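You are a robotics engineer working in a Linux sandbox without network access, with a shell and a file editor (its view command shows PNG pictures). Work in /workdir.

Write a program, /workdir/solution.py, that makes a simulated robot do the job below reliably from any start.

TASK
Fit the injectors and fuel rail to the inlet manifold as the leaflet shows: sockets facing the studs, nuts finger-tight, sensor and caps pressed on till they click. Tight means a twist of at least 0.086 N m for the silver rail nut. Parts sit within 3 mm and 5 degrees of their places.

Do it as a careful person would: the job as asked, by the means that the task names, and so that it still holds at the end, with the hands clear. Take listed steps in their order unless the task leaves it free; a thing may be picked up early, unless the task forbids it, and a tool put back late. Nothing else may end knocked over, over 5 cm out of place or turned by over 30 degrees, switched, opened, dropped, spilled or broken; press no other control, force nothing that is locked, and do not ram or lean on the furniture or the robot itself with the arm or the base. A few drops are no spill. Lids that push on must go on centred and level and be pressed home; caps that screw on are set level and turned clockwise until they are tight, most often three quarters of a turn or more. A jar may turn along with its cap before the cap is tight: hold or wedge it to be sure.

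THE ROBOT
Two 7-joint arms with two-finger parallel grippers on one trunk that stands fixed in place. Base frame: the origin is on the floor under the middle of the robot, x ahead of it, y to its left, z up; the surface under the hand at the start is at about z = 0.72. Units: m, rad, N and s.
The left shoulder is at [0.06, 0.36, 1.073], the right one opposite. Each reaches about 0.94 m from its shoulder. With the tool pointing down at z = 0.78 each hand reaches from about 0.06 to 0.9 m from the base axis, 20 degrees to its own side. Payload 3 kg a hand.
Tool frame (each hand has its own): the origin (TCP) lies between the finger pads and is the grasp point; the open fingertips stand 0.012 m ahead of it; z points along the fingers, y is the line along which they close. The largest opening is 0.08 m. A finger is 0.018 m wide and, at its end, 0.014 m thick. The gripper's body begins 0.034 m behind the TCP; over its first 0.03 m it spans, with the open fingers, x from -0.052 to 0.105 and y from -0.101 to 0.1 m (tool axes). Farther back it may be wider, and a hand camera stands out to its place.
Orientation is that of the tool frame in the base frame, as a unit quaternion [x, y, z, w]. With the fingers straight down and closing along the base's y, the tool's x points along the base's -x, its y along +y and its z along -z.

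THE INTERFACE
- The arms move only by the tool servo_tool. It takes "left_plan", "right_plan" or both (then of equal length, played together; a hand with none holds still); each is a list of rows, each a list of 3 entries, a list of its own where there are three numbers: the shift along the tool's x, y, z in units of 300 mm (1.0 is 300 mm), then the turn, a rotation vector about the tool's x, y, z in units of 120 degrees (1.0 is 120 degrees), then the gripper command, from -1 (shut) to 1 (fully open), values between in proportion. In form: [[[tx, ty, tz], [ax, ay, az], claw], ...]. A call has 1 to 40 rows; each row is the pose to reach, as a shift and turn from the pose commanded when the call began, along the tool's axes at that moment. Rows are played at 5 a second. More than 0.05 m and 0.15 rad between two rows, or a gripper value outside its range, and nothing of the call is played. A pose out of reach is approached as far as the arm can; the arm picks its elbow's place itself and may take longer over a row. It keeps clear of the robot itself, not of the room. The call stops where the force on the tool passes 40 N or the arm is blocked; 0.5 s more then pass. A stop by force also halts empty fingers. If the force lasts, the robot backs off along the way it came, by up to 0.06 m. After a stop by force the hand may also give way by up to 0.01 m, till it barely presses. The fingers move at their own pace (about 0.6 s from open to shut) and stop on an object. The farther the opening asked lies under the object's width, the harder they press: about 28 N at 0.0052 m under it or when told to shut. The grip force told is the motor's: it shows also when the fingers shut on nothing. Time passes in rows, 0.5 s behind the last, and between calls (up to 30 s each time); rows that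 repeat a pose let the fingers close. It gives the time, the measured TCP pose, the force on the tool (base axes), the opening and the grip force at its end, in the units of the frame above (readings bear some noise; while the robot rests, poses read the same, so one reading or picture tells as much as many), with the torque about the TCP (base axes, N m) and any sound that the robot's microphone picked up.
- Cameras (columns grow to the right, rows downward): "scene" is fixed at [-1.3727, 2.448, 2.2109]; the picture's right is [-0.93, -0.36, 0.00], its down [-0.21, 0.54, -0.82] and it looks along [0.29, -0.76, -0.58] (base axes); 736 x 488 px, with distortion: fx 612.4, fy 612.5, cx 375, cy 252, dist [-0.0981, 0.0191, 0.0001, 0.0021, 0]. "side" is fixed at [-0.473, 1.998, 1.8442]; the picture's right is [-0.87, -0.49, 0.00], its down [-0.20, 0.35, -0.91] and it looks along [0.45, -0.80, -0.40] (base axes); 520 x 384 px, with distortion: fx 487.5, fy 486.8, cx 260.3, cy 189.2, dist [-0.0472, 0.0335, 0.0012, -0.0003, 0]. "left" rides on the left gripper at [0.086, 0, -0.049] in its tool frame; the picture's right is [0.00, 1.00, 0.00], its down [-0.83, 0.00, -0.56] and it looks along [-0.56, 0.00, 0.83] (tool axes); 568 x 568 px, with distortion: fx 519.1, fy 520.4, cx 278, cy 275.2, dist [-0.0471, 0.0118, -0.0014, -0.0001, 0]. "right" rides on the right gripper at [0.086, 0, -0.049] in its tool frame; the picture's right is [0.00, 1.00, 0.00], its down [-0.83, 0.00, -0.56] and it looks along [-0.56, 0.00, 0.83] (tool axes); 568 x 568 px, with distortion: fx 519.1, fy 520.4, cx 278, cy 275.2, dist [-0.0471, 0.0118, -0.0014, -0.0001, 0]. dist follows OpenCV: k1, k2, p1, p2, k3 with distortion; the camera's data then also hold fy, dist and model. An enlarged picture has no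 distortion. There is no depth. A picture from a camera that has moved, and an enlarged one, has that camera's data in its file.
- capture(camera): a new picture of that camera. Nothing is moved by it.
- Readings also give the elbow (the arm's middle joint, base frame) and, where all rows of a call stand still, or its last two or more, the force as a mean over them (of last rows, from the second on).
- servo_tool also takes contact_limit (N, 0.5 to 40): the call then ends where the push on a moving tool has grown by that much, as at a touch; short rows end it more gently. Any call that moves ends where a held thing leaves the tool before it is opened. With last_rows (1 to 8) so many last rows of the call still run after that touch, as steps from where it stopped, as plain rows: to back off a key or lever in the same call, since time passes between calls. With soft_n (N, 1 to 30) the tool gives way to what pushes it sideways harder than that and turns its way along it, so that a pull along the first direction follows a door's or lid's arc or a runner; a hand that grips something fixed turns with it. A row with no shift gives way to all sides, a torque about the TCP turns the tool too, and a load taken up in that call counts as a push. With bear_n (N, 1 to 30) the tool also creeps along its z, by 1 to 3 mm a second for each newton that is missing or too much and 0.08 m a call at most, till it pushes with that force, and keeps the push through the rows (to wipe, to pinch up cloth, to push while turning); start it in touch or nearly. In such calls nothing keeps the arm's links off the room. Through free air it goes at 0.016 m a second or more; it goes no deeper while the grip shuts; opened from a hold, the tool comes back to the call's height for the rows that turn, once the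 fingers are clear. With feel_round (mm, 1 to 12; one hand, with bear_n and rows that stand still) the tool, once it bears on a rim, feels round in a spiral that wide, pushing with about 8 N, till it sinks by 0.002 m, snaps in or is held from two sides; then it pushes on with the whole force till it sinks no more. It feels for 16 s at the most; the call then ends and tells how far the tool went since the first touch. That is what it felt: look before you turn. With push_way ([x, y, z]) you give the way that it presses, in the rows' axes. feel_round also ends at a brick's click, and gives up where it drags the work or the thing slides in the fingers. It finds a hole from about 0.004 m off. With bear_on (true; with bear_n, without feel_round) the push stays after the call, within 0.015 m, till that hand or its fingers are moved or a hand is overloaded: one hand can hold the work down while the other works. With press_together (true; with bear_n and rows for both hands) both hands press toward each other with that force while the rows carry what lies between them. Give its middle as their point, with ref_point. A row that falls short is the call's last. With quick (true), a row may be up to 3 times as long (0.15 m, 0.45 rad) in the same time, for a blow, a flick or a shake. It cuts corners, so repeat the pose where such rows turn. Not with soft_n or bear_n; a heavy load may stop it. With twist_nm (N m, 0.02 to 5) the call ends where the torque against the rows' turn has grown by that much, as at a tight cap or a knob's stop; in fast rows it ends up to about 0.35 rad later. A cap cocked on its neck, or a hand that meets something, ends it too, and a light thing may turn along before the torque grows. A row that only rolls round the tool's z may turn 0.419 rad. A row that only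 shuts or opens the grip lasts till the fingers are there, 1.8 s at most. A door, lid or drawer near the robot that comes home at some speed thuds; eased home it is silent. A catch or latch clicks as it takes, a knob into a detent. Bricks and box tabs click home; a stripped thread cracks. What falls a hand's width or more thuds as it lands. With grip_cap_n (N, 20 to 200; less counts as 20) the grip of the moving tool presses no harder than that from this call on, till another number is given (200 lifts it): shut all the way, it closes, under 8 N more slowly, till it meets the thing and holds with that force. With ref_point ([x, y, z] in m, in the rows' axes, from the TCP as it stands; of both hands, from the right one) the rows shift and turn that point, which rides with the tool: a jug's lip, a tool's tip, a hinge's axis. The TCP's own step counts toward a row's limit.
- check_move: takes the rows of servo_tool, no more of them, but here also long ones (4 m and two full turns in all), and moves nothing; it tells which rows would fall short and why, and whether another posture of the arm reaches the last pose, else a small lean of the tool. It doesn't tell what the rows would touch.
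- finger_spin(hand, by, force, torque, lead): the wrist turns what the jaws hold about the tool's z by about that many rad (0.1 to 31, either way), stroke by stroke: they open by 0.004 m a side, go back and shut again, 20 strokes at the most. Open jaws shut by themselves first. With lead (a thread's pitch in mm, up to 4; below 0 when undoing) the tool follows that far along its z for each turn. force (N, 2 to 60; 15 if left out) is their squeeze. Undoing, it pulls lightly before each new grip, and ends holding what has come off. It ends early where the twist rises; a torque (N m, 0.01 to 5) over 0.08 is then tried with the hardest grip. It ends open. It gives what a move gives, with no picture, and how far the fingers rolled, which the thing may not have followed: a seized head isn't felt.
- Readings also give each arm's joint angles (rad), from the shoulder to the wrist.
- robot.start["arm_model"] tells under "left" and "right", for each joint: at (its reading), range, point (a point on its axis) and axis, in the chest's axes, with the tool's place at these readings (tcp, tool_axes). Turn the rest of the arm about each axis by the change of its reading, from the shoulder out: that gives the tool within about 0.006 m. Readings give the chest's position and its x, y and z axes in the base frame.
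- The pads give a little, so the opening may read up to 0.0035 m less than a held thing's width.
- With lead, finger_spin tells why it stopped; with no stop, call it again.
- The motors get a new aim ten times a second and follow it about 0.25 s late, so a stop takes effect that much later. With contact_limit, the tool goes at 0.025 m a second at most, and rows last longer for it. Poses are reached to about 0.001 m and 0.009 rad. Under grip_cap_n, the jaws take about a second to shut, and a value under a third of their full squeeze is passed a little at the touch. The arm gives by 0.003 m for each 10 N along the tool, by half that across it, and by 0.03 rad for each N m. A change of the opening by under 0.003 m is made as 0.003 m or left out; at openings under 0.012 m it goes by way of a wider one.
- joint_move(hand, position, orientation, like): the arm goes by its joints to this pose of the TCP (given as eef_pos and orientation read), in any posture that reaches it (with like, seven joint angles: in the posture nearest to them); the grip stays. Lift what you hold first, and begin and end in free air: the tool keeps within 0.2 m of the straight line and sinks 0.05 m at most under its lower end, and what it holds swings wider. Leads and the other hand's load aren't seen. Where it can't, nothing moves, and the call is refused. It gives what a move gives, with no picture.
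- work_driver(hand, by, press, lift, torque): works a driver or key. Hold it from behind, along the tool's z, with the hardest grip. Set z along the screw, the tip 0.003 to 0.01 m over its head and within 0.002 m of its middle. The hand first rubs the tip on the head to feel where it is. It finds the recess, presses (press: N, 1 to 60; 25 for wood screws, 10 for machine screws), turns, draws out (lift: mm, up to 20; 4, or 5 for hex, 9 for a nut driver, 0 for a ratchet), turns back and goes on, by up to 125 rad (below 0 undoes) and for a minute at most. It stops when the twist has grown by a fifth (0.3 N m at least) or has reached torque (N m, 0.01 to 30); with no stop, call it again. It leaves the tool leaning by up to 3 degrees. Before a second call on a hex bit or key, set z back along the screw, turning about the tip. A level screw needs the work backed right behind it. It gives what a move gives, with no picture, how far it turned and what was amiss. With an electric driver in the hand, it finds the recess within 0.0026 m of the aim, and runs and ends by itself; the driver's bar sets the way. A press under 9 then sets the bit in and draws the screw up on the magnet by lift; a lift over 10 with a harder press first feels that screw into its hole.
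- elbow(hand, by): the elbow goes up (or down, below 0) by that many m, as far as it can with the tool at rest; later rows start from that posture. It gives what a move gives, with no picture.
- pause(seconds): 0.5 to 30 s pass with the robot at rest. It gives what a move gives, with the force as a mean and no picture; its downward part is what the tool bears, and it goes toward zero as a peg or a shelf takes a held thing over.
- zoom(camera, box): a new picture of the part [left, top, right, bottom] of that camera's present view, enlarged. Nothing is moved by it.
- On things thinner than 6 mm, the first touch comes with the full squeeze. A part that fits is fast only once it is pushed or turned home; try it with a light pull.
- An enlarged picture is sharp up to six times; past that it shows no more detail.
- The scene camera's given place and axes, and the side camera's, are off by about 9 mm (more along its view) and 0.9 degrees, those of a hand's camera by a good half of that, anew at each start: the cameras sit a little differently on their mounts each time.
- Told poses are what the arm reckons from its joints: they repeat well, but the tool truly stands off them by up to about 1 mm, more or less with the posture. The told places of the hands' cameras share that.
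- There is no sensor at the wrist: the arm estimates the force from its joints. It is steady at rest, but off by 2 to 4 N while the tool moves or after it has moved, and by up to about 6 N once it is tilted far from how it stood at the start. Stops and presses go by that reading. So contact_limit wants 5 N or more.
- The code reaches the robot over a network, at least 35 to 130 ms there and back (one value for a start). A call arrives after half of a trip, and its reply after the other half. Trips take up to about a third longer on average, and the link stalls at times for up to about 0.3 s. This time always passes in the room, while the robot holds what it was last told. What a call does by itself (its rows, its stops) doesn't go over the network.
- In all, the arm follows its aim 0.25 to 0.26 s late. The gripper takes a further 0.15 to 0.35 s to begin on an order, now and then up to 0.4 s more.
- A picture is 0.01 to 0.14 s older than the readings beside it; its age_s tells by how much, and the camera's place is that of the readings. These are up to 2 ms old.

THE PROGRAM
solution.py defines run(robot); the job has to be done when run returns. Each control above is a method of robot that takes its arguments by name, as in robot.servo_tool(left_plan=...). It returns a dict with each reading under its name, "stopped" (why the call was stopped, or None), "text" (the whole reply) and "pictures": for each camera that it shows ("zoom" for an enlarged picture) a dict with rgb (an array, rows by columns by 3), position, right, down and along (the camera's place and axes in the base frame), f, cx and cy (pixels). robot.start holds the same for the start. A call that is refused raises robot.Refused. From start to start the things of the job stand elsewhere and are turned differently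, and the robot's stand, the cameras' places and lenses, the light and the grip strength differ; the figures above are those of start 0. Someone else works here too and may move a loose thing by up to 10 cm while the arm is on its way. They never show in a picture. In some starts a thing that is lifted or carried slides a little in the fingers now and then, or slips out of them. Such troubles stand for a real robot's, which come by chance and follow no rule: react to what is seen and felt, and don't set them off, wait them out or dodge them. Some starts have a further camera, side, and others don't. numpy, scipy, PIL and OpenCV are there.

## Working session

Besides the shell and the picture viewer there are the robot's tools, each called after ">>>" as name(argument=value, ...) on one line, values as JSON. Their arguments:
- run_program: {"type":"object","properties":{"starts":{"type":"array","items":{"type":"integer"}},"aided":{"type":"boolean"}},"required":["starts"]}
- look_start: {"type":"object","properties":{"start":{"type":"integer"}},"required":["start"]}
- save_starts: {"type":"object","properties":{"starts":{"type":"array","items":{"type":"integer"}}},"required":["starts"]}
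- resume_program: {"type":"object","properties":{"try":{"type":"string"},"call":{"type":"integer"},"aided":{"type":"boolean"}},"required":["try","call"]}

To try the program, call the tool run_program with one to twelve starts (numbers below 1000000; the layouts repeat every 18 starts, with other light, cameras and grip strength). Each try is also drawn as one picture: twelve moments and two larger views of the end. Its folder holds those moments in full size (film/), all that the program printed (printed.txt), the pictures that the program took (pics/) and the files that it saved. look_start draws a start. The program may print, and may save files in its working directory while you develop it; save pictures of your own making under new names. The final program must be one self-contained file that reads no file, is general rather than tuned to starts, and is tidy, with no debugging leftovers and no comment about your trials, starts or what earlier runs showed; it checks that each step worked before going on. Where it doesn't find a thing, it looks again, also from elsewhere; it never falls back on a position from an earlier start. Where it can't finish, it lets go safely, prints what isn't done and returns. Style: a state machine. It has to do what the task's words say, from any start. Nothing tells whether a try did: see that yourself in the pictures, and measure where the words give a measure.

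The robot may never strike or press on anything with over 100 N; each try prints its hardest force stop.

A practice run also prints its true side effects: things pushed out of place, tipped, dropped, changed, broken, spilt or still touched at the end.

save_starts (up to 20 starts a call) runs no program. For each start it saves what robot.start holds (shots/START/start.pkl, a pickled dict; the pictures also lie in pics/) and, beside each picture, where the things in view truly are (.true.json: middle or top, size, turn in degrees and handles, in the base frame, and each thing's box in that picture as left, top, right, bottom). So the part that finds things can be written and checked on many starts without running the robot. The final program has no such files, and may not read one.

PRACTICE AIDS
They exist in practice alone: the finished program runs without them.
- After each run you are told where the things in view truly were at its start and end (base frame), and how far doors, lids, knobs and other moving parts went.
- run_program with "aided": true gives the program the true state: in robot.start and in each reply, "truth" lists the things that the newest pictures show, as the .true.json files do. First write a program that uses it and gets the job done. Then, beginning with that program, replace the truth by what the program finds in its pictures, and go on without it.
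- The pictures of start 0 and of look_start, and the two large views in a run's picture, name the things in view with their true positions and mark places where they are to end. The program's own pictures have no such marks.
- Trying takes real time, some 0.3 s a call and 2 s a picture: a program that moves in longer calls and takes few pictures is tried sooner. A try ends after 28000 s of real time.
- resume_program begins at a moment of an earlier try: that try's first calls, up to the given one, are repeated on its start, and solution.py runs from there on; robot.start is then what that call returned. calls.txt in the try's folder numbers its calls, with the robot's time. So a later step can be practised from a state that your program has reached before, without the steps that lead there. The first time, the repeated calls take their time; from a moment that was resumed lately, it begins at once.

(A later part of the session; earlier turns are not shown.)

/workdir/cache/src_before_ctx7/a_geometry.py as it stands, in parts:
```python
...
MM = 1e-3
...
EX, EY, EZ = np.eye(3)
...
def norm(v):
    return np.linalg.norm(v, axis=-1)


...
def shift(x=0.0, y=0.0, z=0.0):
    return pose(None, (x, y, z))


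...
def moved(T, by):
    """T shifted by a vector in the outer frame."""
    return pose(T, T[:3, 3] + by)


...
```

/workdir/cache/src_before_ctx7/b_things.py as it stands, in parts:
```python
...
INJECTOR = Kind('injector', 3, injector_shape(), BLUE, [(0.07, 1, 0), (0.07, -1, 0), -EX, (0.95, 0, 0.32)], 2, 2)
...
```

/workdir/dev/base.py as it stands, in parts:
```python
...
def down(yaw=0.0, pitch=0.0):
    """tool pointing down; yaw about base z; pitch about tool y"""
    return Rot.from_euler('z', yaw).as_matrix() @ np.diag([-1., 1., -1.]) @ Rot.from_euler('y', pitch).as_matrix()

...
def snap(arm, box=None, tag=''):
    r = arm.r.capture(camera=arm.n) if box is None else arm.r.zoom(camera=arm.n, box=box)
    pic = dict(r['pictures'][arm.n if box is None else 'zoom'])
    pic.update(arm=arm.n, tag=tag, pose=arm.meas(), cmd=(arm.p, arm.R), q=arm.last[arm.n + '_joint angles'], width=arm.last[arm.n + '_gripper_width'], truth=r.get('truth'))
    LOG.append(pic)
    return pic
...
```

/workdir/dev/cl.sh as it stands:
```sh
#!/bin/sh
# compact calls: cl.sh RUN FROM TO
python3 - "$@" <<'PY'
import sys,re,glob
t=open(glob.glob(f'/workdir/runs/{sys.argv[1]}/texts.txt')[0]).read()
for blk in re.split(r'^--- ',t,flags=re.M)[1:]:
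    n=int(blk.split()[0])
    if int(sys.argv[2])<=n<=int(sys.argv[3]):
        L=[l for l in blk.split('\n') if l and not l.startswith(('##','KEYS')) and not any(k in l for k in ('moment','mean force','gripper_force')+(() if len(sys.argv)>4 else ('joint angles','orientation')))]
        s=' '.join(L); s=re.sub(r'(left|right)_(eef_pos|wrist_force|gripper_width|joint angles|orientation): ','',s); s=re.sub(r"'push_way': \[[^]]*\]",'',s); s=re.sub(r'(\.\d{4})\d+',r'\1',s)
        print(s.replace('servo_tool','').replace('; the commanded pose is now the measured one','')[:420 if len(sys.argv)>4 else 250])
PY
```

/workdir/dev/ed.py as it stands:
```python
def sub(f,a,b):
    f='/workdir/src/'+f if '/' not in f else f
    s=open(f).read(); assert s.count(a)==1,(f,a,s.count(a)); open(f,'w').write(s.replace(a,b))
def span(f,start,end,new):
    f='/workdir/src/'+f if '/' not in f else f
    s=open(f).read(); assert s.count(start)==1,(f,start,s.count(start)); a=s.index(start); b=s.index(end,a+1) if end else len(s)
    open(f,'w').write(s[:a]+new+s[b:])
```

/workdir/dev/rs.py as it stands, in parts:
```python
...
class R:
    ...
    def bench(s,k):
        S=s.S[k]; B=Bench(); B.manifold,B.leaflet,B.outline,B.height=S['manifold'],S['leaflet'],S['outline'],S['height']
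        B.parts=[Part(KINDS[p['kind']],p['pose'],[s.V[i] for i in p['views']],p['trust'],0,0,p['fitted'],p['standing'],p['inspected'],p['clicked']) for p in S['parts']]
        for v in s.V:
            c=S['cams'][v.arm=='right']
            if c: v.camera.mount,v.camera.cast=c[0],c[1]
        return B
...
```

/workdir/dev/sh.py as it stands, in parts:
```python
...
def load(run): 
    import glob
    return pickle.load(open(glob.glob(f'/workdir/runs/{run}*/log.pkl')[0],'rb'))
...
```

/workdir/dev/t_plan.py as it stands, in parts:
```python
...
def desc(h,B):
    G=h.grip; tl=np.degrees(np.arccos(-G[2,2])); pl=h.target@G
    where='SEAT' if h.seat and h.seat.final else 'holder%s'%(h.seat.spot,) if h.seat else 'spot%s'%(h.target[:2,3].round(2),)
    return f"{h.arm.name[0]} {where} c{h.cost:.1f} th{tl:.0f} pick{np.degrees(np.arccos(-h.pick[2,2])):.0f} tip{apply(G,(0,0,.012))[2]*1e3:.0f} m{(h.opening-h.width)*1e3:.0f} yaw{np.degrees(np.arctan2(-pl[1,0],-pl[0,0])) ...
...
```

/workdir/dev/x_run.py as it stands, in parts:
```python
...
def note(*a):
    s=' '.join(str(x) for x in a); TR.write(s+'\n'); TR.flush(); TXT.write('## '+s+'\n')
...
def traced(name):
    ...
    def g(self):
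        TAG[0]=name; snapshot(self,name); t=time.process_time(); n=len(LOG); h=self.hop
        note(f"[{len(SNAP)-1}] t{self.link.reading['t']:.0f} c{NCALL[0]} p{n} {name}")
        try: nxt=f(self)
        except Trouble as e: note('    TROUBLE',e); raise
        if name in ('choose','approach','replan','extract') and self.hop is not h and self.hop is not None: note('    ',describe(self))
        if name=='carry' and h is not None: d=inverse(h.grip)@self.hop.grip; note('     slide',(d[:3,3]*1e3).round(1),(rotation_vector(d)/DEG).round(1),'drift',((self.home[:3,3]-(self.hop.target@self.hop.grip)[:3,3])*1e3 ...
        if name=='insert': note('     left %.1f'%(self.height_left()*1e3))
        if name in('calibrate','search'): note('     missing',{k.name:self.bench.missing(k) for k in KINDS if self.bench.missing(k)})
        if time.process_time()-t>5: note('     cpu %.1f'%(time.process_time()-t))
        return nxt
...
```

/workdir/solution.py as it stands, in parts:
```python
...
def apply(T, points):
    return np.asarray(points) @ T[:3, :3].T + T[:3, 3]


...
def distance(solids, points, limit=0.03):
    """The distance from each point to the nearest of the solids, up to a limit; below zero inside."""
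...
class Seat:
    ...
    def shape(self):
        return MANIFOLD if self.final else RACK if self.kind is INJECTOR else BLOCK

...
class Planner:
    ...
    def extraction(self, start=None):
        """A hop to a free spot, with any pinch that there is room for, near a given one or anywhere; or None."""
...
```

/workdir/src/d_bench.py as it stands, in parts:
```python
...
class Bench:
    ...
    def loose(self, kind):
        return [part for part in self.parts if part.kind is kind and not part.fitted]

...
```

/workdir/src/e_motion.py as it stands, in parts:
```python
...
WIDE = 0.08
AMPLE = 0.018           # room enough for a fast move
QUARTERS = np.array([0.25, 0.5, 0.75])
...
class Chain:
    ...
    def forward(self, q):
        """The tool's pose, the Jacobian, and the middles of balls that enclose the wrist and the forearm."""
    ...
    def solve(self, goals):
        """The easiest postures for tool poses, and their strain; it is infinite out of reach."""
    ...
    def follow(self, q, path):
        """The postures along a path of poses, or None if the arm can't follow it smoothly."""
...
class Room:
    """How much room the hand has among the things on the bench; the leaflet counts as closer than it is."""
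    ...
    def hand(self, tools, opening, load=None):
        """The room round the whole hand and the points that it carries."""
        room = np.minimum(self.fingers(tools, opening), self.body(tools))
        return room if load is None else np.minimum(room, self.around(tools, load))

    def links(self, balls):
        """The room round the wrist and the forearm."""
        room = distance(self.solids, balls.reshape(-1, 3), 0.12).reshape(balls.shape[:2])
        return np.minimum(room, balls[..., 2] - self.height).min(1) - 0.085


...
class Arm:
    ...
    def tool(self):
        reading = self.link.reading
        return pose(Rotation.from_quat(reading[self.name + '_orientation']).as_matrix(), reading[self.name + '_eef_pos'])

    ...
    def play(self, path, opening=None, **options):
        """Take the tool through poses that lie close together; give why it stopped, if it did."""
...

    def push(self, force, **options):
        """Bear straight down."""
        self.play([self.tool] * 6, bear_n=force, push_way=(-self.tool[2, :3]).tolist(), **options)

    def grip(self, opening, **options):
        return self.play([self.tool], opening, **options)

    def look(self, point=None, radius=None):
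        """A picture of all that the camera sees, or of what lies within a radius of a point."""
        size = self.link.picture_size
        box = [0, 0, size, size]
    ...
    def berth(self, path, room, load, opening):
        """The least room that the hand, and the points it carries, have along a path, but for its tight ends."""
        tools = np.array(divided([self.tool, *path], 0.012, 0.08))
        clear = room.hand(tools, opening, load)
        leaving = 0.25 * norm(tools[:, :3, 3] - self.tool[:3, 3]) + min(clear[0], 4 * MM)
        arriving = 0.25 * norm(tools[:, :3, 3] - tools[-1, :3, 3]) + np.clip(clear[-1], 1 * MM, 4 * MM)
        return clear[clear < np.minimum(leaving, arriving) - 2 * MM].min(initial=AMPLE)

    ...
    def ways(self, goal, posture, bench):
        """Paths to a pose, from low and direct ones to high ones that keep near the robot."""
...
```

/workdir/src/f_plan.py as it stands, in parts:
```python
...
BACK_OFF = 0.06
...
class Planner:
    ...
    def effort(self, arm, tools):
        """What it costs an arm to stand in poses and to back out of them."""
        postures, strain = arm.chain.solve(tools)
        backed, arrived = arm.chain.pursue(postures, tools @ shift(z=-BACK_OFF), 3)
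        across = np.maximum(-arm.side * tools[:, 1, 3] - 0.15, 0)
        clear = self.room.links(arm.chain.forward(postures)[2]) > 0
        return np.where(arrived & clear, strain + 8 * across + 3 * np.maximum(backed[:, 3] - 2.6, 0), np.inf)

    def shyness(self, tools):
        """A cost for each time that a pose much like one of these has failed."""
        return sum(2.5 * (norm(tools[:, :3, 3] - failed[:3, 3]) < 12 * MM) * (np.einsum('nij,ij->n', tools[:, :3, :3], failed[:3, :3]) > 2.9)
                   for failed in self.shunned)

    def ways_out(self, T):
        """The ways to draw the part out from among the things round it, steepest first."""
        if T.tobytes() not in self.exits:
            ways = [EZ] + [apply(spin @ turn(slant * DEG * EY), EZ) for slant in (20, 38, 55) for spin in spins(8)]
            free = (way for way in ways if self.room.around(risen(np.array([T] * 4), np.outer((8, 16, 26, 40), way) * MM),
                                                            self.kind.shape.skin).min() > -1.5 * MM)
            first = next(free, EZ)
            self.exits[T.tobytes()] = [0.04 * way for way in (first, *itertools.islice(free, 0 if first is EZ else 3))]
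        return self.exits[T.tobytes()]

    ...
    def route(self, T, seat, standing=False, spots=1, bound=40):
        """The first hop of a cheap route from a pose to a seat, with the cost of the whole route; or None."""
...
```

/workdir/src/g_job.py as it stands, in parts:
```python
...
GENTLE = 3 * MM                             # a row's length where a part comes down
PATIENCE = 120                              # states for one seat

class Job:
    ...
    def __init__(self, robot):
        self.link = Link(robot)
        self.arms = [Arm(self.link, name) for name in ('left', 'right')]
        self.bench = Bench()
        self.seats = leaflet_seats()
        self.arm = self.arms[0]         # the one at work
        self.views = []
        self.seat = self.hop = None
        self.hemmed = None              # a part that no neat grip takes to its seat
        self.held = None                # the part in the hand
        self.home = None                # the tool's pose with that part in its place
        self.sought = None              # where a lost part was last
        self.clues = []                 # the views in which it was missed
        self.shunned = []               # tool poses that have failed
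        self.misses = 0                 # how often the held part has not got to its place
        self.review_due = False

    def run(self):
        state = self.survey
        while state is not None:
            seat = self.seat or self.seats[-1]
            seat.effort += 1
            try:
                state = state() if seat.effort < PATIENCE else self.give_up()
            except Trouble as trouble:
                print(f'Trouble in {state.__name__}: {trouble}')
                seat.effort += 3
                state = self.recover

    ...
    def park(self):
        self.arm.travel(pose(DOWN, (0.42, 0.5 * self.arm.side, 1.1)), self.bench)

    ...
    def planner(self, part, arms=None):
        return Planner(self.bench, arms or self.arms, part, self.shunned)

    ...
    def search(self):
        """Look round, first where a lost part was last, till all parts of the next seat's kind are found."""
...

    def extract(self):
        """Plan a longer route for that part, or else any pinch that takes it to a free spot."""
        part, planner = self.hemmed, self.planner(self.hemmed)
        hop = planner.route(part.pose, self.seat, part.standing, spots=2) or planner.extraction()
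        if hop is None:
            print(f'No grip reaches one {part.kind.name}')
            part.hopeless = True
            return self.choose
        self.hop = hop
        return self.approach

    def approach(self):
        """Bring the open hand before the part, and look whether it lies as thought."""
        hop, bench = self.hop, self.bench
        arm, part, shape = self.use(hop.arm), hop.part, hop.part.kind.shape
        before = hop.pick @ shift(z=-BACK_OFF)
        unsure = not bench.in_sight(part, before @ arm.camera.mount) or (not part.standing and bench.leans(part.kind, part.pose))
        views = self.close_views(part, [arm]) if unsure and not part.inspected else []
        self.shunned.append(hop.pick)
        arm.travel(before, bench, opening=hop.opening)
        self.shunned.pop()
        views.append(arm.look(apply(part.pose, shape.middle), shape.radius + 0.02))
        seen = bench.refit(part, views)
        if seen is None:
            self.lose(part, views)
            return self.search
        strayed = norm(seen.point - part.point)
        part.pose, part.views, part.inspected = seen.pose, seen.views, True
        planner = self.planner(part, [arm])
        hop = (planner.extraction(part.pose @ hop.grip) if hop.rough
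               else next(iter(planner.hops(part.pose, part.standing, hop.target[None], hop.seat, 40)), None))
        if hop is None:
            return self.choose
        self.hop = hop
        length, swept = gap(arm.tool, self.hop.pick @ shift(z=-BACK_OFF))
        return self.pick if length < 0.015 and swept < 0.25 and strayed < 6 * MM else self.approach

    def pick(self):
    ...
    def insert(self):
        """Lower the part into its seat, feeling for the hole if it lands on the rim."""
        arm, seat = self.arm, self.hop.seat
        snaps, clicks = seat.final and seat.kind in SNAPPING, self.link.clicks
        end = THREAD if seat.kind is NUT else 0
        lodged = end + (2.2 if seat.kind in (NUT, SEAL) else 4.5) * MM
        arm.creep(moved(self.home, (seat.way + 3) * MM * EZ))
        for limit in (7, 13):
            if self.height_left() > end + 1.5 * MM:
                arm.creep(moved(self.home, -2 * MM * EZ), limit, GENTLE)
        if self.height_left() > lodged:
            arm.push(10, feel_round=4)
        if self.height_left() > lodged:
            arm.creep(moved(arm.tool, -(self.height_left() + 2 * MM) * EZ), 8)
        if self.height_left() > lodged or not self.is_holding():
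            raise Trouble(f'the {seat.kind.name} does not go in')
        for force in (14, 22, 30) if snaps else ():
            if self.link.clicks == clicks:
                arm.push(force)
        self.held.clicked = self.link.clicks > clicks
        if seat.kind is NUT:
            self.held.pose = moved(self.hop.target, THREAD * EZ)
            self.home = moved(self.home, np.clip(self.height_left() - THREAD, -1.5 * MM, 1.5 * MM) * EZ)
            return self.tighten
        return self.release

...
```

```bash
cd /workdir && cat > /tmp/t5.py <<'EOF'
import re,glob,numpy as np
rows=[]
for f in sorted(glob.glob('/workdir/runs/0[12][01789]_start*/texts.txt')):
    calls=re.split(r'\n--- ',open(f).read())
    P=[]
    for c in calls:
        m=re.search(r'_eef_pos: (\[.*?\])',c); fm=re.search(r'_wrist_force: (\[.*?\])',c)
        P.append((c.split('\n')[0],np.array(eval(m.group(1))) if m else None,np.array(eval(fm.group(1))) if fm else None,'snap' in c.split('##')[0]))
    for k,p in enumerate(P[:-3]):
        if 'bear_n' in p[0] and 'release' in P[k+1][0] and P[k+2][1] is not None:
            rows.append((f.split('/')[-2],p[0].split()[0],re.search(r"bear_n': (\d+)",p[0]).group(1),((P[k+1][1]-p[1])*1e3).round(1),((P[k+2][1]-p[1])*1e3).round(1),P[k+1][2]))
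print(len(rows)); 
from collections import Counter
print(Counter(r[2] for r in rows))
for r in rows:
    if abs(np.linalg.norm(r[4])-15)>1.5 or np.linalg.norm(r[3])>1.2 or r[2]=='30': print(*r)
EOF
python3 /tmp/t5.py
```

```text
74
Counter({'14': 45, '22': 26, '10': 2, '30': 1})
017_start37 311 14 [0.  0.1 0.1] [-0.6 -1.6  8. ] [0.1 3.2 0.2]
017_start37 327 14 [ 0.1 -0.1 -0.1] [ 1.6 -1.1  6.8] [-0.3  0.8 -1.6]
017_start37 374 22 [ 0.4  0.  -0.1] [1.3 0.3 4.1] [-0.7 -0.5  0.4]
017_start39 311 14 [ 0.   0.1 -0.1] [-1.1  0.1  8.1] [ 0.5 -1.   0.3]
017_start39 328 14 [0. 0. 0.] [ 1.8 -0.7  6.8] [-1.7  0.9  0.7]
017_start39 377 22 [0.1 0.1 0. ] [1.1 0.1 4.6] [ 1.2 -1.6  0.4]
017_start40 373 22 [-0.1  0.   0. ] [1.  0.4 6.2] [ 1.1 -1.6  0.5]
017_start46 321 14 [-0.1  0.   0. ] [ 3.6 -0.8  8.2] [-2.7 -0.8  0.5]
017_start46 338 14 [0.  0.1 0. ] [ 1.5 -0.1  7.3] [-0.6 -0.6  0.3]
017_start46 374 22 [0. 0. 0.] [1.7 0.3 5.6] [-1.2  1.2  0. ]
017_start49 311 14 [0.1 0.  0.1] [0.  0.1 8.6] [1.8 0.9 0.4]
017_start49 327 14 [0. 0. 0.] [ 2.1 -0.9  7.8] [ 1.3  0.3 -0.8]
017_start49 372 22 [-0.2 -0.1  0. ] [2.6 0.5 6.3] [ 0.4 -1.8  0.4]
018_start11 361 14 [0. 0. 0.] [1.9 0.4 7.1] [ 2.2 -1.2  0.6]
018_start11 395 22 [0. 0. 0.] [0.2 0.1 4.2] [0.3 0.8 0.1]
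018_start15 313 14 [ 0.   0.  -0.1] [-1.  -0.2  8.7] [ 1.1 -0.5  1.4]
018_start15 329 14 [ 0.   0.1 -0.1] [ 1.3 -1.   7.4] [ 0.6 -1.   1.1]
018_start15 374 22 [0.1 0.1 0.1] [0.3 0.2 3.1] [-0.9  0.2  0.1]
018_start2 306 14 [ 0.   0.1 -0.1] [0.1 0.  7.8] [-0.1  0.1  1.6]
018_start2 354 22 [ 0.   0.  -0.1] [-0.1  0.2  0.8] [ 1.   0.9 -2.7]
018_start5 303 14 [ 0.   0.  -0.1] [-0.3  0.1  6.8] [-0.3  0.1  1.1]
018_start5 320 14 [ 0.   0.  -0.2] [ 1.2 -0.8  6.8] [-0.1  0.1  0.6]
018_start5 354 22 [-0.1  0.   0. ] [0.8 0.5 3.5] [-0.2 -0.2  2. ]
018_start6 321 14 [0.1 0.  0.1] [2.2 0.3 8.6] [ 0.2 -0.4  1.3]
018_start6 338 14 [-0.1  0.1 -0.1] [ 1.1 -0.7  6. ] [ 0.9 -1.1 -1.2]
018_start6 371 22 [-0.1  0.   0. ] [1.  0.7 5.5] [-0.3 -0.4  2.3]
018_start9 359 14 [0. 0. 0.] [-1.8 -0.4  6.6] [0.9 0.2 0.9]
018_start9 376 14 [-0.1  0.  -0.1] [ 1.2 -0.4  8. ] [-0.7 -1.4  0.8]
018_start9 413 22 [-0.1  0.  -0.1] [0.5 0.4 3.1] [0.9 0.5 0.4]
019_start0 357 14 [ 0.   0.  -0.1] [ 2.2 -0.1  9.5] [-0.2 -0.5  3.3]
019_start0 374 14 [ 0.   0.  -0.1] [ 2.2 -1.9  6.7] [ 0.8 -0.3  0.5]
019_start0 423 22 [0. 0. 0.] [0.5 0.3 3.8] [-1.2 -1.5 -0.4]
019_start12 329 14 [ 0.   0.  -0.1] [ 0.5 -1.   6.6] [ 0.4 -0.9 -1. ]
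019_start12 350 14 [ 0.  -0.1  0. ] [ 0.9 -0.3  5.8] [-0.7 -0.3  0. ]
019_start12 397 22 [-0.2 -0.1 -0.1] [ 0.9 -1.   4.3] [ 0.9  1.  -0.3]
019_start8 480 14 [ 0.  -0.1  0. ] [ 1.3 -0.8  6.6] [-0.5 -1.7 -0.9]
019_start8 537 22 [-0.1  0.1 -0.1] [-0.1 -0.2  4.3] [ 0.9 -0.4 -1.3]
020_start1 450 14 [ 0.   0.  -0.1] [-1.2 -0.9  6.8] [ 1.3 -1.3 -2. ]
020_start1 479 14 [0. 0. 0.] [-0.5 -0.1  7.4] [ 1.5 -0.7 -0.9]
020_start1 534 22 [0. 0. 0.] [0.3 0.6 4.3] [-0.5 -1.9 -0.6]
020_start10 394 14 [0. 0. 0.] [ 2.6 -0.7  8.7] [0.  2.5 2.4]
020_start10 462 22 [-0.1  0.1 -0.1] [ 2.5 -0.5  5.7] [0.1 0.7 1.7]
020_start13 567 22 [ 0.   0.  -0.1] [-0.2  0.2  5.4] [0.4 1.  2.8]
020_start16 311 14 [ 0.  -0.1 -0.1] [-3.4  0.6  8.3] [ 1.1 -0.2  3.4]
020_start16 328 14 [-0.1  0.   0. ] [ 1.7 -0.9  8. ] [ 0.2 -0.2  2.3]
020_start16 361 22 [ 0.1  0.  -1.1] [1.6 0.9 5.2] [-1.5  0.5  2.1]
020_start3 601 22 [0. 0. 0.] [0.4 0.4 5. ] [-0.5  0.2  0.6]
020_start4 661 22 [-0.1  0.   0. ] [0.9 0.8 4.8] [ 1.5  0.9 -0.2]
021_start54 311 14 [0. 0. 0.] [ 1.6 -0.9  7.5] [-1.6 -0.1  1. ]
021_start54 328 14 [-0.1  0.  -0.2] [ 1.  -1.4  6.9] [0.6 1.4 0.5]
021_start54 373 22 [-0.2  0.1 -0.1] [1.3 0.4 4.5] [-0.5 -0.3 -1.2]
021_start56 314 14 [0. 0. 0.] [-0.8  0.3  7.2] [ 0.   0.4 -0.1]
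021_start56 379 22 [-0.1  0.1 -0.1] [1.8 0.1 2.9] [ 0.4  0.6 -0.1]
021_start59 306 14 [0. 0. 0.] [-1.2  1.   5.5] [-1.5  0.8 -0.3]
021_start59 323 14 [ 0.  -0.1  0. ] [ 2.3 -0.1  7.2] [ 0.4 -0.5  1.3]
021_start59 358 30 [0. 0. 0.] [-0.2 -0.2 -5.2] [-1.3  0.4  0.4]
021_start60 389 14 [ 0.   0.  -0.1] [-0.5 -1.7  7.6] [-1.2 -1.4  0.2]
021_start60 405 14 [ 0.   0.  -0.1] [ 2.2 -0.8  7.3] [-0.3 -2.  -1.8]
021_start60 437 22 [ 0.6  0.3 -1.2] [0.8 0.4 4.3] [ 0.  -0.2  0.4]
021_start63 292 14 [ 0.1 -0.1  0. ] [-0.4  0.6  6.4] [ 0.   0.  -0.4]
021_start63 310 14 [0.  0.  0.1] [ 2.3 -0.5  9.5] [1.2 1.4 3.7]
021_start63 357 22 [-0.1  0.  -0.1] [0.8 0.  3. ] [-0.3  0.9  0.2]
021_start65 338 14 [0.  0.  0.1] [-1.2 -0.7  8.8] [-0.2  0.9  0.4]
021_start65 355 14 [0. 0. 0.] [ 1.8 -0.8  7.5] [-1.7  0.5  2.2]
021_start65 391 22 [ 0.   0.1 -0.1] [0.3 0.2 4.8] [ 1.4  0.5 -0.5]
021_start66 325 14 [ 0.   0.  -0.1] [ 1.9 -0.1  7.6] [-0.2 -0.1  0.1]
021_start66 341 14 [ 0.   0.  -0.1] [ 1.6 -0.1  7.1] [-2.6  0.   1. ]
021_start66 386 22 [ 0.  -0.1  0. ] [ 0.7 -0.1  5.2] [-1.5  1.5  2. ]
```

```bash
cd /workdir && cat > /tmp/e3.py <<'EOF'
from ed import *
span('e_motion.py','    def push(self, force, **options):','    def grip(','''    def push(self, force, **options):
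        """Bear straight down."""
        return self.play([self.tool] * 6, bear_n=force, push_way=(-self.tool[2, :3]).tolist(), **options)

    def press(self, force):
        """Bear straight down, then take back the way by which the arm has given."""
        if not self.push(force):
            self.play([moved(self.tool, force * GIVE * EZ)])

''')
sub('e_motion.py','''AMPLE = 0.018 ''','''GIVE = 0.5 * MM         # of the arm, for each newton
AMPLE = 0.018 ''')
sub('g_job.py','arm.push(force)','arm.press(force)')
sub('g_job.py','(0.42, 0.5 * self.arm.side, 1.1)','(0.4, 0.6 * self.arm.side, 1.12)')
sub('g_job.py','''        self.arm = self.arms[0]         # the one at work
''','''        self.arm = self.arms[1]         # the one at work; the other is parked before it moves
''')
EOF
./py /tmp/e3.py; dev/cl.sh 021_start60 146 150 x | cut -c1-300;  dev/cl.sh 021_start60 181 197 x | cut -c1-300; cat > /tmp/t3.py <<'EOF'
from rs import *
r=R('021_start60'); job=r.job(52); hop=job.hop
for k in (52,53):
  job=r.job(k); arm=job.arms[0]; B=job.bench; goal=hop.pick@shift(z=-BACK_OFF); room=Room(B); (q,),(s,)=arm.chain.solve(goal[None])
  print(arm.joints, goal, q, s, hop.opening, arm.opening)
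  print('room at goal',room.hand(goal[None],hop.opening), room.hand(goal[None],0.0241),room.links(arm.chain.forward(q[None])[2]))
  for path in arm.ways(goal,q,B):
    b=arm.berth(path,room,None,hop.opening); ps=arm.chain.follow(arm.joints,path)
    print(len(path),round(b*1e3,1), None if ps is None else (room.links(arm.chain.forward(ps)[2]).min().round(3),ps[-1]),end=' | ')
  print()
EOF
./py /tmp/t3.py
```

```text
146 release  {'left_plan': 3} t: 249.0 [0.629, 0.0027, 0.8814] [0.005, 1.0, -0.001, 0.001] [0.6, -1.4, -0.9] 0.0241 [0.367, 0.607, 0.22, 1.721, -0.169, 0.829, 0.653]
147 check zoom {'camera': 'left', 'box': [117.4410, 77.9818, 474.7441, 435.2849]} 1.57 times; it has an f, cx and cy of its own
148 approach  {'left_plan': 5} t: 253.8 [0.6195, 0.003, 0.9983] [0.005, 1.0, -0.001, 0.001] [1.2, -0.5, -0.9] 0.0241 [0.353, 0.424, 0.248, 1.689, -0.117, 1.038, 0.628]
149 approach joint_move {'hand': 'left', 'position': [0.4199, 0.4445, 0.9989], 'like': [-2.4565, 0.8798, 2.1674, 2.7909, -0.9198, 0.9499, 1.0220], 'orientation': [-0.2924, 0.9516, -0.0079, 0.0934]} t: 259.1 [0.4198, 0.4446, 0.9988] [-0.294, 0.951, -0.01, 0.093] [1.4, -0.9, 1.4] 0.0241 [-2.438, 0.904
150 recover zoom {'camera': 'left', 'box': [0, 0, 568, 568]} 0.97 times; it has an f, cx and cy of its own
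181 check zoom {'camera': 'left', 'box': [120.7608, 75.1866, 467.7588, 422.1846]} 1.62 times; it has an f, cx and cy of its own
182 approach  {'left_plan': 5} t: 322.2 [0.621, 0.0801, 0.9996] [0.007, 1.0, 0.005, 0.008] [-0.9, 0.5, -0.3] 0.0238 [0.339, 0.302, 0.14, 1.861, -0.07, 0.974, 0.497]
183 approach joint_move {'hand': 'left', 'position': [0.4199, 0.4445, 0.9989], 'like': [-2.4565, 0.8798, 2.1674, 2.7909, -0.9198, 0.9499, 1.0220], 'orientation': [-0.2924, 0.9516, -0.0079, 0.0934]} t: 327.9 [0.4201, 0.4443, 0.9985] [-0.29, 0.952, -0.008, 0.094] [0.9, -1.4, 0.0] 0.0238 [-2.435, 0.904
184 recover zoom {'camera': 'left', 'box': [0, 0, 568, 568]} 0.97 times; it has an f, cx and cy of its own
185 approach  {'left_plan': 7} t: 331.6 [0.4018, 0.4481, 0.8368] [-0.294, 0.951, -0.009, 0.094] [0.8, 0.8, 0.1] 0.031 [-1.623, 0.023, 1.278, 2.965, -0.305, -0.017, 0.557] left hand out of reach, approached as far as the arm can: row 5 (row 5: the arm can't take that pose from this posture; short by 
186 approach  {'left_plan': 7} t: 335.1 [0.4202, 0.4476, 0.9993] [-0.294, 0.951, -0.007, 0.093] [-1.2, -0.4, -0.2] 0.031 [-0.969, -0.719, 0.796, 2.812, 0.723, 0.81, -0.159]
187 approach joint_move {'hand': 'left', 'position': [0.4199, 0.4489, 0.9989], 'like': [-2.4555, 0.8879, 2.1559, 2.7866, -0.9292, 0.9571, 1.0163], 'orientation': [-0.2924, 0.9516, -0.0079, 0.0934]} t: 340.0 [0.4197, 0.4492, 0.999] [-0.292, 0.952, -0.008, 0.095] [0.7, -1.5, -0.2] 0.031 [-2.429, 0.922
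188 approach  {'left_plan': 7} t: 342.5 [0.402, 0.4488, 0.8362] [-0.292, 0.952, -0.009, 0.092] [-0.5, -0.7, 0.4] 0.031 [-1.571, 0.035, 1.18, 2.951, -0.469, -0.007, 0.672] left hand out of reach, approached as far as the arm can: row 5 (row 5: the arm can't take that pose from this posture; short by 
189 recover  {'left_plan': 10, 'contact_limit': 15} t: 345.2 [0.3932, 0.4466, 0.8849] [-0.292, 0.952, -0.008, 0.092] [1.0, -0.3, -0.7] 0.031 [-2.496, 0.445, 1.965, 2.927, -1.063, 0.405, 1.059]
190 recover zoom {'camera': 'left', 'box': [0, 0, 568, 568]} 0.97 times; it has an f, cx and cy of its own
191 approach  {'left_plan': 5} t: 348.4 [0.4194, 0.4463, 0.9992] [-0.293, 0.952, -0.008, 0.091] [-0.5, 0.6, -0.8] 0.031 [-2.51, 0.831, 2.211, 2.796, -0.86, 0.909, 0.976]
192 approach joint_move {'hand': 'left', 'position': [0.4199, 0.4428, 0.9989], 'like': [-2.4573, 0.8766, 2.1720, 2.7925, -0.9160, 0.9469, -2.1177], 'orientation': [0.9516, 0.2924, 0.0934, 0.0079]} t: 353.3 [0.4202, 0.4428, 0.9995] [0.952, 0.291, 0.094, 0.009] [-0.1, -0.3, 0.4] 0.031 [-2.407, 0.937, 
193 recover zoom {'camera': 'left', 'box': [0, 0, 568, 568]} 0.97 times; it has an f, cx and cy of its own
194 approach  {'left_plan': 3} t: 357.4 [0.42, 0.4429, 0.9994] [0.952, 0.292, 0.094, 0.009] [-0.5, -0.1, 0.4] 0.031 [-2.407, 0.935, 2.131, 2.786, -0.97, 1.0, -2.08]
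195 approach joint_move {'hand': 'left', 'position': [0.4199, 0.4445, 0.9989], 'like': [-2.4565, 0.8798, 2.1674, 2.7909, -0.9198, 0.9499, 1.0220], 'orientation': [-0.2924, 0.9516, -0.0079, 0.0934]} t: 362.4 [0.4199, 0.4448, 0.999] [-0.293, 0.951, -0.01, 0.094] [1.0, 0.6, -0.1] 0.031 [-2.44, 0.902, 2
196 recover zoom {'camera': 'left', 'box': [0, 0, 568, 568]} 0.97 times; it has an f, cx and cy of its own
197 approach  {'left_plan': 7} t: 367.8 [0.4307, 0.4636, 0.7944] [-0.291, 0.947, -0.018, -0.132] [-1.2, -0.8, 0.3] 0.031 [-1.576, 0.71, 1.134, 2.513, -0.911, 0.853, 0.942]
[ 0.37  0.61  0.22  1.72 -0.17  0.83  0.65] [[-0.81 -0.56  0.18  0.38]
 [-0.56  0.83  0.04  0.44]
 [-0.17 -0.07 -0.98  0.79]
 [ 0.    0.    0.    1.  ]] [-1.87  0.65  1.19  2.81 -1.8   0.51  1.56] 1.5837597773141114 0.0445 0.0241
room at goal [0.03] [0.03] [0.03]
13 -2.9 None | 14 -2.9 None | 15 -2.6 None | 15 -2.6 None | 15 -2.6 None | 18 18.0 None | 18 18.0 None | 21 18.0 None | 21 18.0 None | 22 18.0 None | 22 18.0 None | 27 18.0 None | 27 18.0 None | 17 18.0 None | 18 18.0 None | 18 18.0 None | 18 18.0 None | 18 18.0 None | 18 18.0 None | 21 18.0 None | 21 18.0 None | 22 18.0 None | 22 18.0 None | 28 18.0 None | 28 18.0 None | 
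[-2.44  0.9   2.15  2.79 -0.94  0.97  1.04] [[-0.81 -0.56  0.18  0.38]
 [-0.56  0.83  0.04  0.44]
 [-0.17 -0.07 -0.98  0.79]
 [ 0.    0.    0.    1.  ]] [-1.87  0.65  1.19  2.81 -1.8   0.51  1.56] 1.5834132223750403 0.0445 0.0241
room at goal [0.03] [0.03] [0.03]
6 18.0 None | 6 18.0 None | 7 18.0 None | 6 18.0 None | 7 18.0 None | 6 18.0 None | 7 18.0 None | 7 18.0 None | 7 18.0 None | 11 18.0 None | 11 18.0 None | 14 18.0 None | 14 18.0 None | 9 18.0 None | 10 18.0 None | 9 18.0 None | 10 18.0 None | 9 18.0 None | 10 18.0 None | 10 18.0 None | 10 18.0 None | 14 18.0 None | 14 18.0 None | 14 18.0 None | 14 18.0 None | 
```

```bash
cd /workdir && cat > /tmp/e4.py <<'EOF'
from ed import *
sub('f_plan.py','''        return np.where(arrived & clear, strain + 8 * across + 3 * np.maximum(backed[:, 3] - 2.6, 0), np.inf)
''','''        folded = np.maximum(backed[:, 3] - 2.58, 0) / 0.1
        return np.where(arrived & clear, strain + 8 * across + folded ** 2, np.inf)
''')
span('f_plan.py','    def shyness(self, tools):','    def ways_out','''    def shyness(self, tools):
        """A cost for each time that a pose like one of these has failed."""
        cost = np.zeros(len(tools))
        for failed in self.shunned:
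            away, alike = norm(tools[:, :3, 3] - failed[:3, 3]), np.einsum('nij,ij->nj', tools[:, :3, :3], failed[:3, :3])
            cost += 2 * (away < 12 * MM) * (alike.sum(1) > 2.9) + 0.7 * (away < 40 * MM) * (alike[:, 2] > 0.97)
        return cost

''')
EOF
./py /tmp/e4.py; cat > /tmp/t3.py <<'EOF'
from rs import *
from t_plan import desc
r=R('021_start60'); job=r.job(67)
for p in job.bench.loose(INJECTOR):
    h=job.planner(p).route(p.pose,job.seat); print(p.point,desc(h,job.bench),h.arm.chain.solve((h.pick@shift(z=-BACK_OFF))[None]))
EOF
./py /tmp/t3.py; grep -c "out of reach" runs/0{19,20,21}*/texts.txt | grep -v ":0"; grep -c "^--- .*joint_move" runs/021*/texts.txt
```

```text
[0.4  0.44 0.73] l spot[0.56 0.39] c12.2 th105 pick15 tip34 m14 yaw-3 (array([[-0.24,  0.25, -0.04,  2.58,  0.11,  0.57,  0.22]]), array([0.05]))
runs/019_start4/texts.txt:10
runs/020_start4/texts.txt:2
runs/021_start60/texts.txt:3
runs/021_start54/texts.txt:0
runs/021_start56/texts.txt:2
runs/021_start59/texts.txt:1
runs/021_start60/texts.txt:11
runs/021_start63/texts.txt:1
runs/021_start65/texts.txt:4
runs/021_start66/texts.txt:0
runs/021_start71/texts.txt:1
```

```bash
cd /workdir && cat > /tmp/t6.py <<'EOF'
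import pickle,glob,numpy as np
for f in sorted(glob.glob('/workdir/runs/0[12][01789]_start*/log.pkl')):
    try: L=pickle.load(open(f,'rb'))
    except Exception: continue
    P=[t['centre'] for e in L for t in (e['truth'] or []) if t['name']=='leaflet']
    if P and np.ptp(np.array(P),axis=0).max()>0.003: print(f,np.ptp(np.array(P),axis=0))
print(L[0]['truth'][0])
EOF
python3 /tmp/t6.py; grep -A4 -B6 "TROUBLE" runs/021_start56/trace.txt | cut -c1-160; grep -h "refit" runs/021*/trace.txt | awk '{print}' | python3 -c "
import sys,re,numpy as np
for l in sys.stdin:
    m=re.search(r'array\((\[.*?\])\)',l)
    if not m or np.linalg.norm(eval(m.group(1)))>4: print(l.strip())"
```

```text
/workdir/runs/019_start1/log.pkl [0.017 0.002 0.   ]
/workdir/runs/020_start1/log.pkl [0.028 0.002 0.   ]
{'name': 'injector seal', 'centre': [0.745, 0.308, 0.726], 'size': [0.019, 0.019, 0.012], 'yaw': -35.0, 'tilt': 0, 'foot_top_z': [0.72, 0.732]}
[2] t49 c34 p16 choose
     l seal at [144 321   6] -> SEAT c3.6 th0 pick0 tip7 w19+14
[3] t49 c34 p16 approach
     refit (array([ 1.6, -0.1,  0.3]), '0 deg', 'sharp 0.85')
     l seal at [145 320   6] -> SEAT c3.6 th0 pick0 tip7 w19+14
[4] t70 c36 p17 pick
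    TROUBLE the grip on the seal is wrong
[5] t76 c41 p17 recover
[6] t79 c43 p18 choose
     l seal at [145 320   6] -> SEAT c3.6 th0 pick0 tip7 w19+14
[7] t79 c43 p18 approach
refit None
refit None
refit None
refit (array([-1.4, -1.3, 15.6]), '5 deg', 'sharp 0.41')
refit (array([-2.2, -2.3, 20.3]), '5 deg', 'sharp 0.59')
refit (array([13.5, -4.7,  0.2]), '5 deg', 'sharp 0.55')
refit (array([ 4.2, -7.4,  0.1]), '43 deg', 'sharp 0.77')
refit None
```

```bash
cd /workdir && cat > /tmp/t6.py <<'EOF'
import pickle,glob,numpy as np
for run in ('019_start1','020_start1'):
    L=pickle.load(open(f'/workdir/runs/{run}/log.pkl','rb')); last=None
    for k,e in enumerate(L):
        for t in e['truth'] or []:
            if t['name']=='leaflet':
                if last is None or np.abs(np.array(t['centre'])-last[0]).max()>0.001: print(run,k,e['n'],e['tag'],t['centre'],t['yaw'],t['tilt'],'prev seen at call',last and last[1])
                last=(np.array(t['centre']),e['n'])
EOF
python3 /tmp/t6.py
```

```text
019_start1 1 4 survey [0.903, 0.039, 0.853] -88.0 0 prev seen at call None
019_start1 72 312 recover [0.92, 0.041, 0.853] -86.0 0 prev seen at call 302
020_start1 1 4 survey [0.903, 0.039, 0.853] -88.0 0 prev seen at call None
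020_start1 76 327 recover [0.931, 0.041, 0.853] -84.0 0 prev seen at call 317
```

```bash
cd /workdir && grep -n -A22 " c31[0-7] " runs/020_start1/trace.txt | cut -c1-170 | head -50;  dev/cl.sh 020_start1 316 327 x | cut -c1-220; cat dev/x_drop.py | head -50
```

```text
242:[114] t591 c315 p75 choose
243-     r fuel rail at [  73 -212   20] -> SEAT c1.6 th0 pick0 tip15 w19+14
244:[115] t591 c315 p75 approach
245-     refit (array([ 0.4, -0.1,  0.4]), '0 deg', 'sharp 0.69')
246-     r fuel rail at [  73 -212   20] -> SEAT c1.6 th0 pick0 tip15 w19+14
247:[116] t598 c317 p76 pick
248-[117] t607 c322 p76 carry
249-     DROP at [160 -48 202] [ 0.74 -0.07  0.92]
250-    TROUBLE test: the held thing left the tool
251-[118] t614 c325 p76 recover
252-[119] t616 c327 p77 search
253-     missing {}
254-[120] t616 c327 p77 choose
255-     r fuel rail at [173 -69  11] -> spot[ 0.69 -0.28] c15.4 th90 pick4 tip26 w20+14
256-[121] t616 c327 p77 approach
257-     refit (array([0.2, 0.2, 0.2]), '0 deg', 'sharp 0.59')
258-     r fuel rail at [173 -69  11] -> spot[ 0.69 -0.28] c5.0 th90 pick4 tip26 w20+14
259-[122] t620 c329 p78 pick
260-[123] t629 c334 p78 carry
261-     in_hand truth-guess [-0.5  0.2  0. ] truth-fit [-0.7  1.2  0.1] tilt 93 fit 94 yaw 179.0
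262-     slide [ 0.6 -0.1 -0.1] [ 0.1  0.1 -0.4] drift [0. 0. 0.] open 19.9
263-[124] t633 c336 p79 put_down
264-     337 servo_tool stopped in row 6 (right hand): the force on the tool changed by as much as was asked; the commanded pose now l 
265-[125] t636 c337 p79 release
266-[126] t639 c340 p79 choose
267-     r fuel rail at [ 112 -280   10] -> SEAT c7.1 th20 pick74 tip18 w20+14
268-[127] t639 c340 p79 approach
269-     refit (array([ 0.9,  0.4, -0.2]), '0 deg', 'sharp 0.69')
316 approach  {'right_plan': 10} t: 597.8 [0.6509, -0.2331, 0.8086] [0.416, 0.909, 0.0, 0.002] [0.6, 0.2, -1.0] 0.0325 [0.616, 0.618, -0.401, 1.99, 0.403, 0.607, 0.805] stops so far: 1, the hardest at 40 N
317 approach zoom {'camera': 'right', 'box': [0.0, 0.0, 568.0, 568.0]} 0.97 times; it has an f, cx and cy of its own
318 pick  {'right_plan': 1} t: 599.3 [0.6516, -0.2312, 0.798] [0.416, 0.909, 0.0, 0.002] [0.0, 0.0, 0.3] 0.0325 [0.607, 0.644, -0.389, 1.979, 0.414, 0.592, 0.801] stops so far: 1, the hardest at 40 N
319 pick  {'right_plan': 7, 'contact_limit': 10} t: 601.4 [0.6514, -0.2319, 0.7635] [0.417, 0.909, -0.001, -0.003] [1.1, -1.8, -1.6] 0.0325 [0.572, 0.717, -0.347, 1.951, 0.447, 0.553, 0.777] stops so far: 1, the hardest 
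320 pick  {'right_plan': 4, 'contact_limit': 8} t: 602.8 [0.6512, -0.2317, 0.7476] [0.417, 0.909, -0.001, 0.002] [0.8, -0.6, 0.1] 0.0325 [0.564, 0.752, -0.332, 1.941, 0.459, 0.52, 0.771] stops so far: 1, the hardest at 4
321 pick  {'right_plan': 1} t: 604.2 [0.651, -0.2314, 0.7473] [0.417, 0.909, -0.001, 0.002] [-0.2, -1.7, 2.2] 0.0189 [0.564, 0.754, -0.332, 1.941, 0.461, 0.518, 0.773] stops so far: 1, the hardest at 40 N
322 pick  {'right_plan': 9, 'contact_limit': 15} t: 606.6 [0.6506, -0.2321, 0.7871] [0.417, 0.909, -0.001, 0.002] [1.5, -0.6, -5.1] 0.0189 [0.593, 0.663, -0.372, 1.976, 0.419, 0.576, 0.798] stops so far: 1, the hardest a
323 carry  {'right_plan': 9} t: 610.4 [0.7447, -0.1028, 0.9277] [-0.07, 0.997, 0.014, -0.019] [1.5, -1.1, -2.7] 0.0189 [0.487, 0.747, -0.188, 1.335, 0.187, 1.105, 0.12] stops so far: 1, the hardest at 40 N
324 carry  {'right_plan': 3} t: 611.6 [0.7376, -0.0683, 0.9209] [-0.253, 0.967, 0.018, -0.018] [2.2, -2.8, -0.2] 0.0497 [0.476, 0.775, -0.112, 1.297, 0.133, 1.107, -0.176] stops so far: 1, the hardest at 40 N
325 carry  {'right_plan': 2} t: 613.8 [0.7376, -0.0681, 0.9209] [-0.253, 0.967, 0.017, -0.018] [1.9, -3.2, -0.5] 0.0 [0.476, 0.775, -0.112, 1.297, 0.131, 1.107, -0.178] stops so far: 1, the hardest at 40 N
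326 recover  {'right_plan': 10, 'contact_limit': 15} t: 616.5 [0.7398, -0.0697, 0.9704] [-0.253, 0.967, 0.017, -0.018] [1.2, -0.9, -0.2] 0.0 [0.471, 0.731, -0.112, 1.244, 0.12, 1.204, -0.173] stops so far: 1, the hardest
327 recover zoom {'camera': 'right', 'box': [0, 0, 568, 568]} 0.97 times; it has an f, cx and cy of its own
import re as _re
def _start_no():
    for p in (os.getcwd(),os.path.realpath('trace.txt')):
        m=_re.search(r'start(\d+)',p)
        if m: return int(m.group(1))
    return -1
MODES={}
def SETUP(job):
    n=_start_no(); mode=MODES.get(n) or MODES.get(tuple((np.array(job.link.reading['left_eef_pos'])*1e3).round().astype(int))); note('MODE',n,mode,os.getcwd())
    if not mode: return
    rng=np.random.default_rng(int(abs(job.link.reading['left_eef_pos'][1])*1e4)); dropped=Counter(); _play=Arm.play; _carry=Job.carry
    def fall(arm,path):
        aim=arm.aim; _play(arm,path,0.05); _play(arm,[arm.tool]*2,aim); note('     DROP at',rel(job,arm.tool[:3,3]),arm.tool[:3,3].round(2))
    def play(self,path,opening=None,**o):
        part=job.held
        if mode in('natural','any') and TAG[0]=='carry' and part is not None and not o and len(path)>4 and dropped[part.kind]<(2 if part.kind.count>1 else 1) and rng.random()<0.7:
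            ks=[k for k in range(1,len(path)-2) if mode=='any' or norm(np.maximum(np.abs(rel(job,path[k][:3,3])[:2]-(20,0))-(90,135),0))>30]
            if ks:
                k=rng.choice(ks); dropped[part.kind]+=1; _play(self,path[:k],opening); fall(self,path[k:k+3]); return 'test: the held thing left the tool'
        return _play(self,path,opening,**o)
    Arm.play=play
    def carry(self):
        part=self.held
        if mode=='tumble' and dropped[part]<1 and dropped[part.kind]<2:
            dropped[part]+=1; dropped[part.kind]+=1; arm=self.arm; TAG[0]='tumble'; self.follow_hand(); spot=self.planner(part).free_spots()[0]
            for _ in range(30):
                T=pose(arm.tool@turn(EY*rng.choice([-1,1])*rng.uniform(0.6,1.3))@turn(EX*rng.uniform(-.3,.3)),spot+EZ*(0.07+part.kind.shape.radius))
                if T[2,2]<-0.1 and arm.chain.solve(T[None])[1][0]<1.5 and Room(self.bench,part).hand(T[None],0.05)[0]>0.015:
                    arm.travel(T,self.bench,part); fall(arm,[arm.tool]*2); raise Trouble('test: dropped')
        return _carry(self)
    carry.__name__='carry'; Job.carry=carry
_SETUP0=SETUP
def SETUP(job):
    _SETUP0(job)
    mode=MODES.get(tuple((np.array(job.link.reading['left_eef_pos'])*1e3).round().astype(int)))
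    if mode!='flip': return
    todo={SEAL:[[1],[1]],NUT:[[2,1],[2]],RED_CAP:[[2,1]],YELLOW_CAP:[[2]],SENSOR:[[3]],SPACER:[[1]]}; _choose=Job.choose; cur={}
    def choose(self):
        nxt=_choose(self)
        if nxt is None or nxt.__name__!='approach': return nxt
        part=self.hop.part; kind=part.kind
        if part not in cur and todo.get(kind): cur[part]=todo[kind].pop(0)
        while cur.get(part):
            rest=kind.rests[cur[part].pop(0)]; P=self.planner(part)
            hops=P.hops(part.pose,False,shift(*P.free_spots()[0])@kind.landings(rest,(kind.lean or 12)*DEG),None,40)
            if hops: self.hop=hops[0]; note('     FLIP',describe(self)); break
            note('     FLIP impossible')
        return nxt
    choose.__name__='choose'; Job.choose=choose
```

```bash
cd /workdir && cat > /tmp/e5.py <<'EOF'
from ed import *
span('g_job.py','    def extract(self):','    def approach','''    def extract(self):
        """Plan a longer route for that part, or any pinch that takes it, or else a neighbour, to a free spot."""
        part = self.hemmed
        skin = apply(part.pose, part.kind.shape.skin)
        gaps = {other: distance(other.solids, skin).min() for other in self.bench.parts if not other.fitted}
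        pinched = (self.planner(other).extraction() for other in sorted(gaps, key=gaps.get) if gaps[other] < 0.025)
        hop = self.planner(part).route(part.pose, self.seat, part.standing, spots=2) or next(filter(None, pinched), None)
        if hop is None:
            print(f'No grip reaches one {part.kind.name}')
            part.hopeless = True
            return self.choose
        self.hop = hop
        return self.approach

''')
sub('g_job.py','''            except Trouble as trouble:
                print(f'Trouble in''','''            except SETBACKS as trouble:
                print(f'Trouble in''')
sub('g_job.py','''        except Trouble as trouble:
            print(f'The hand could''','''        except SETBACKS as trouble:
            print(f'The hand could''')
sub('g_job.py','''PATIENCE = 120 ''','''SETBACKS = (Trouble, ValueError, cv2.error)     # the last two come of pictures that can't be fitted
PATIENCE = 120 ''')
sub('/workdir/dev/x_run.py',"        except Trouble as e: note('    TROUBLE',e); raise","        except Trouble as e: note('    TROUBLE',e); raise\n        except Exception: note('    CRASH',traceback.format_exc()); print('CRASH'); raise")
EOF
./py /tmp/e5.py; cat > /tmp/t7.py <<'EOF'
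import pickle,glob
for f in sorted(glob.glob('/workdir/runs/0[12][01789]_start*/snap.pkl')):
    S=pickle.load(open(f,'rb'))
    if S[-1]['leaflet'] is None: print(f)
EOF
python3 /tmp/t7.py; ./build.sh dev/x_run.py && python3 -c "import ast;ast.parse(open('solution.py').read())"
```

```text
(no output)
```

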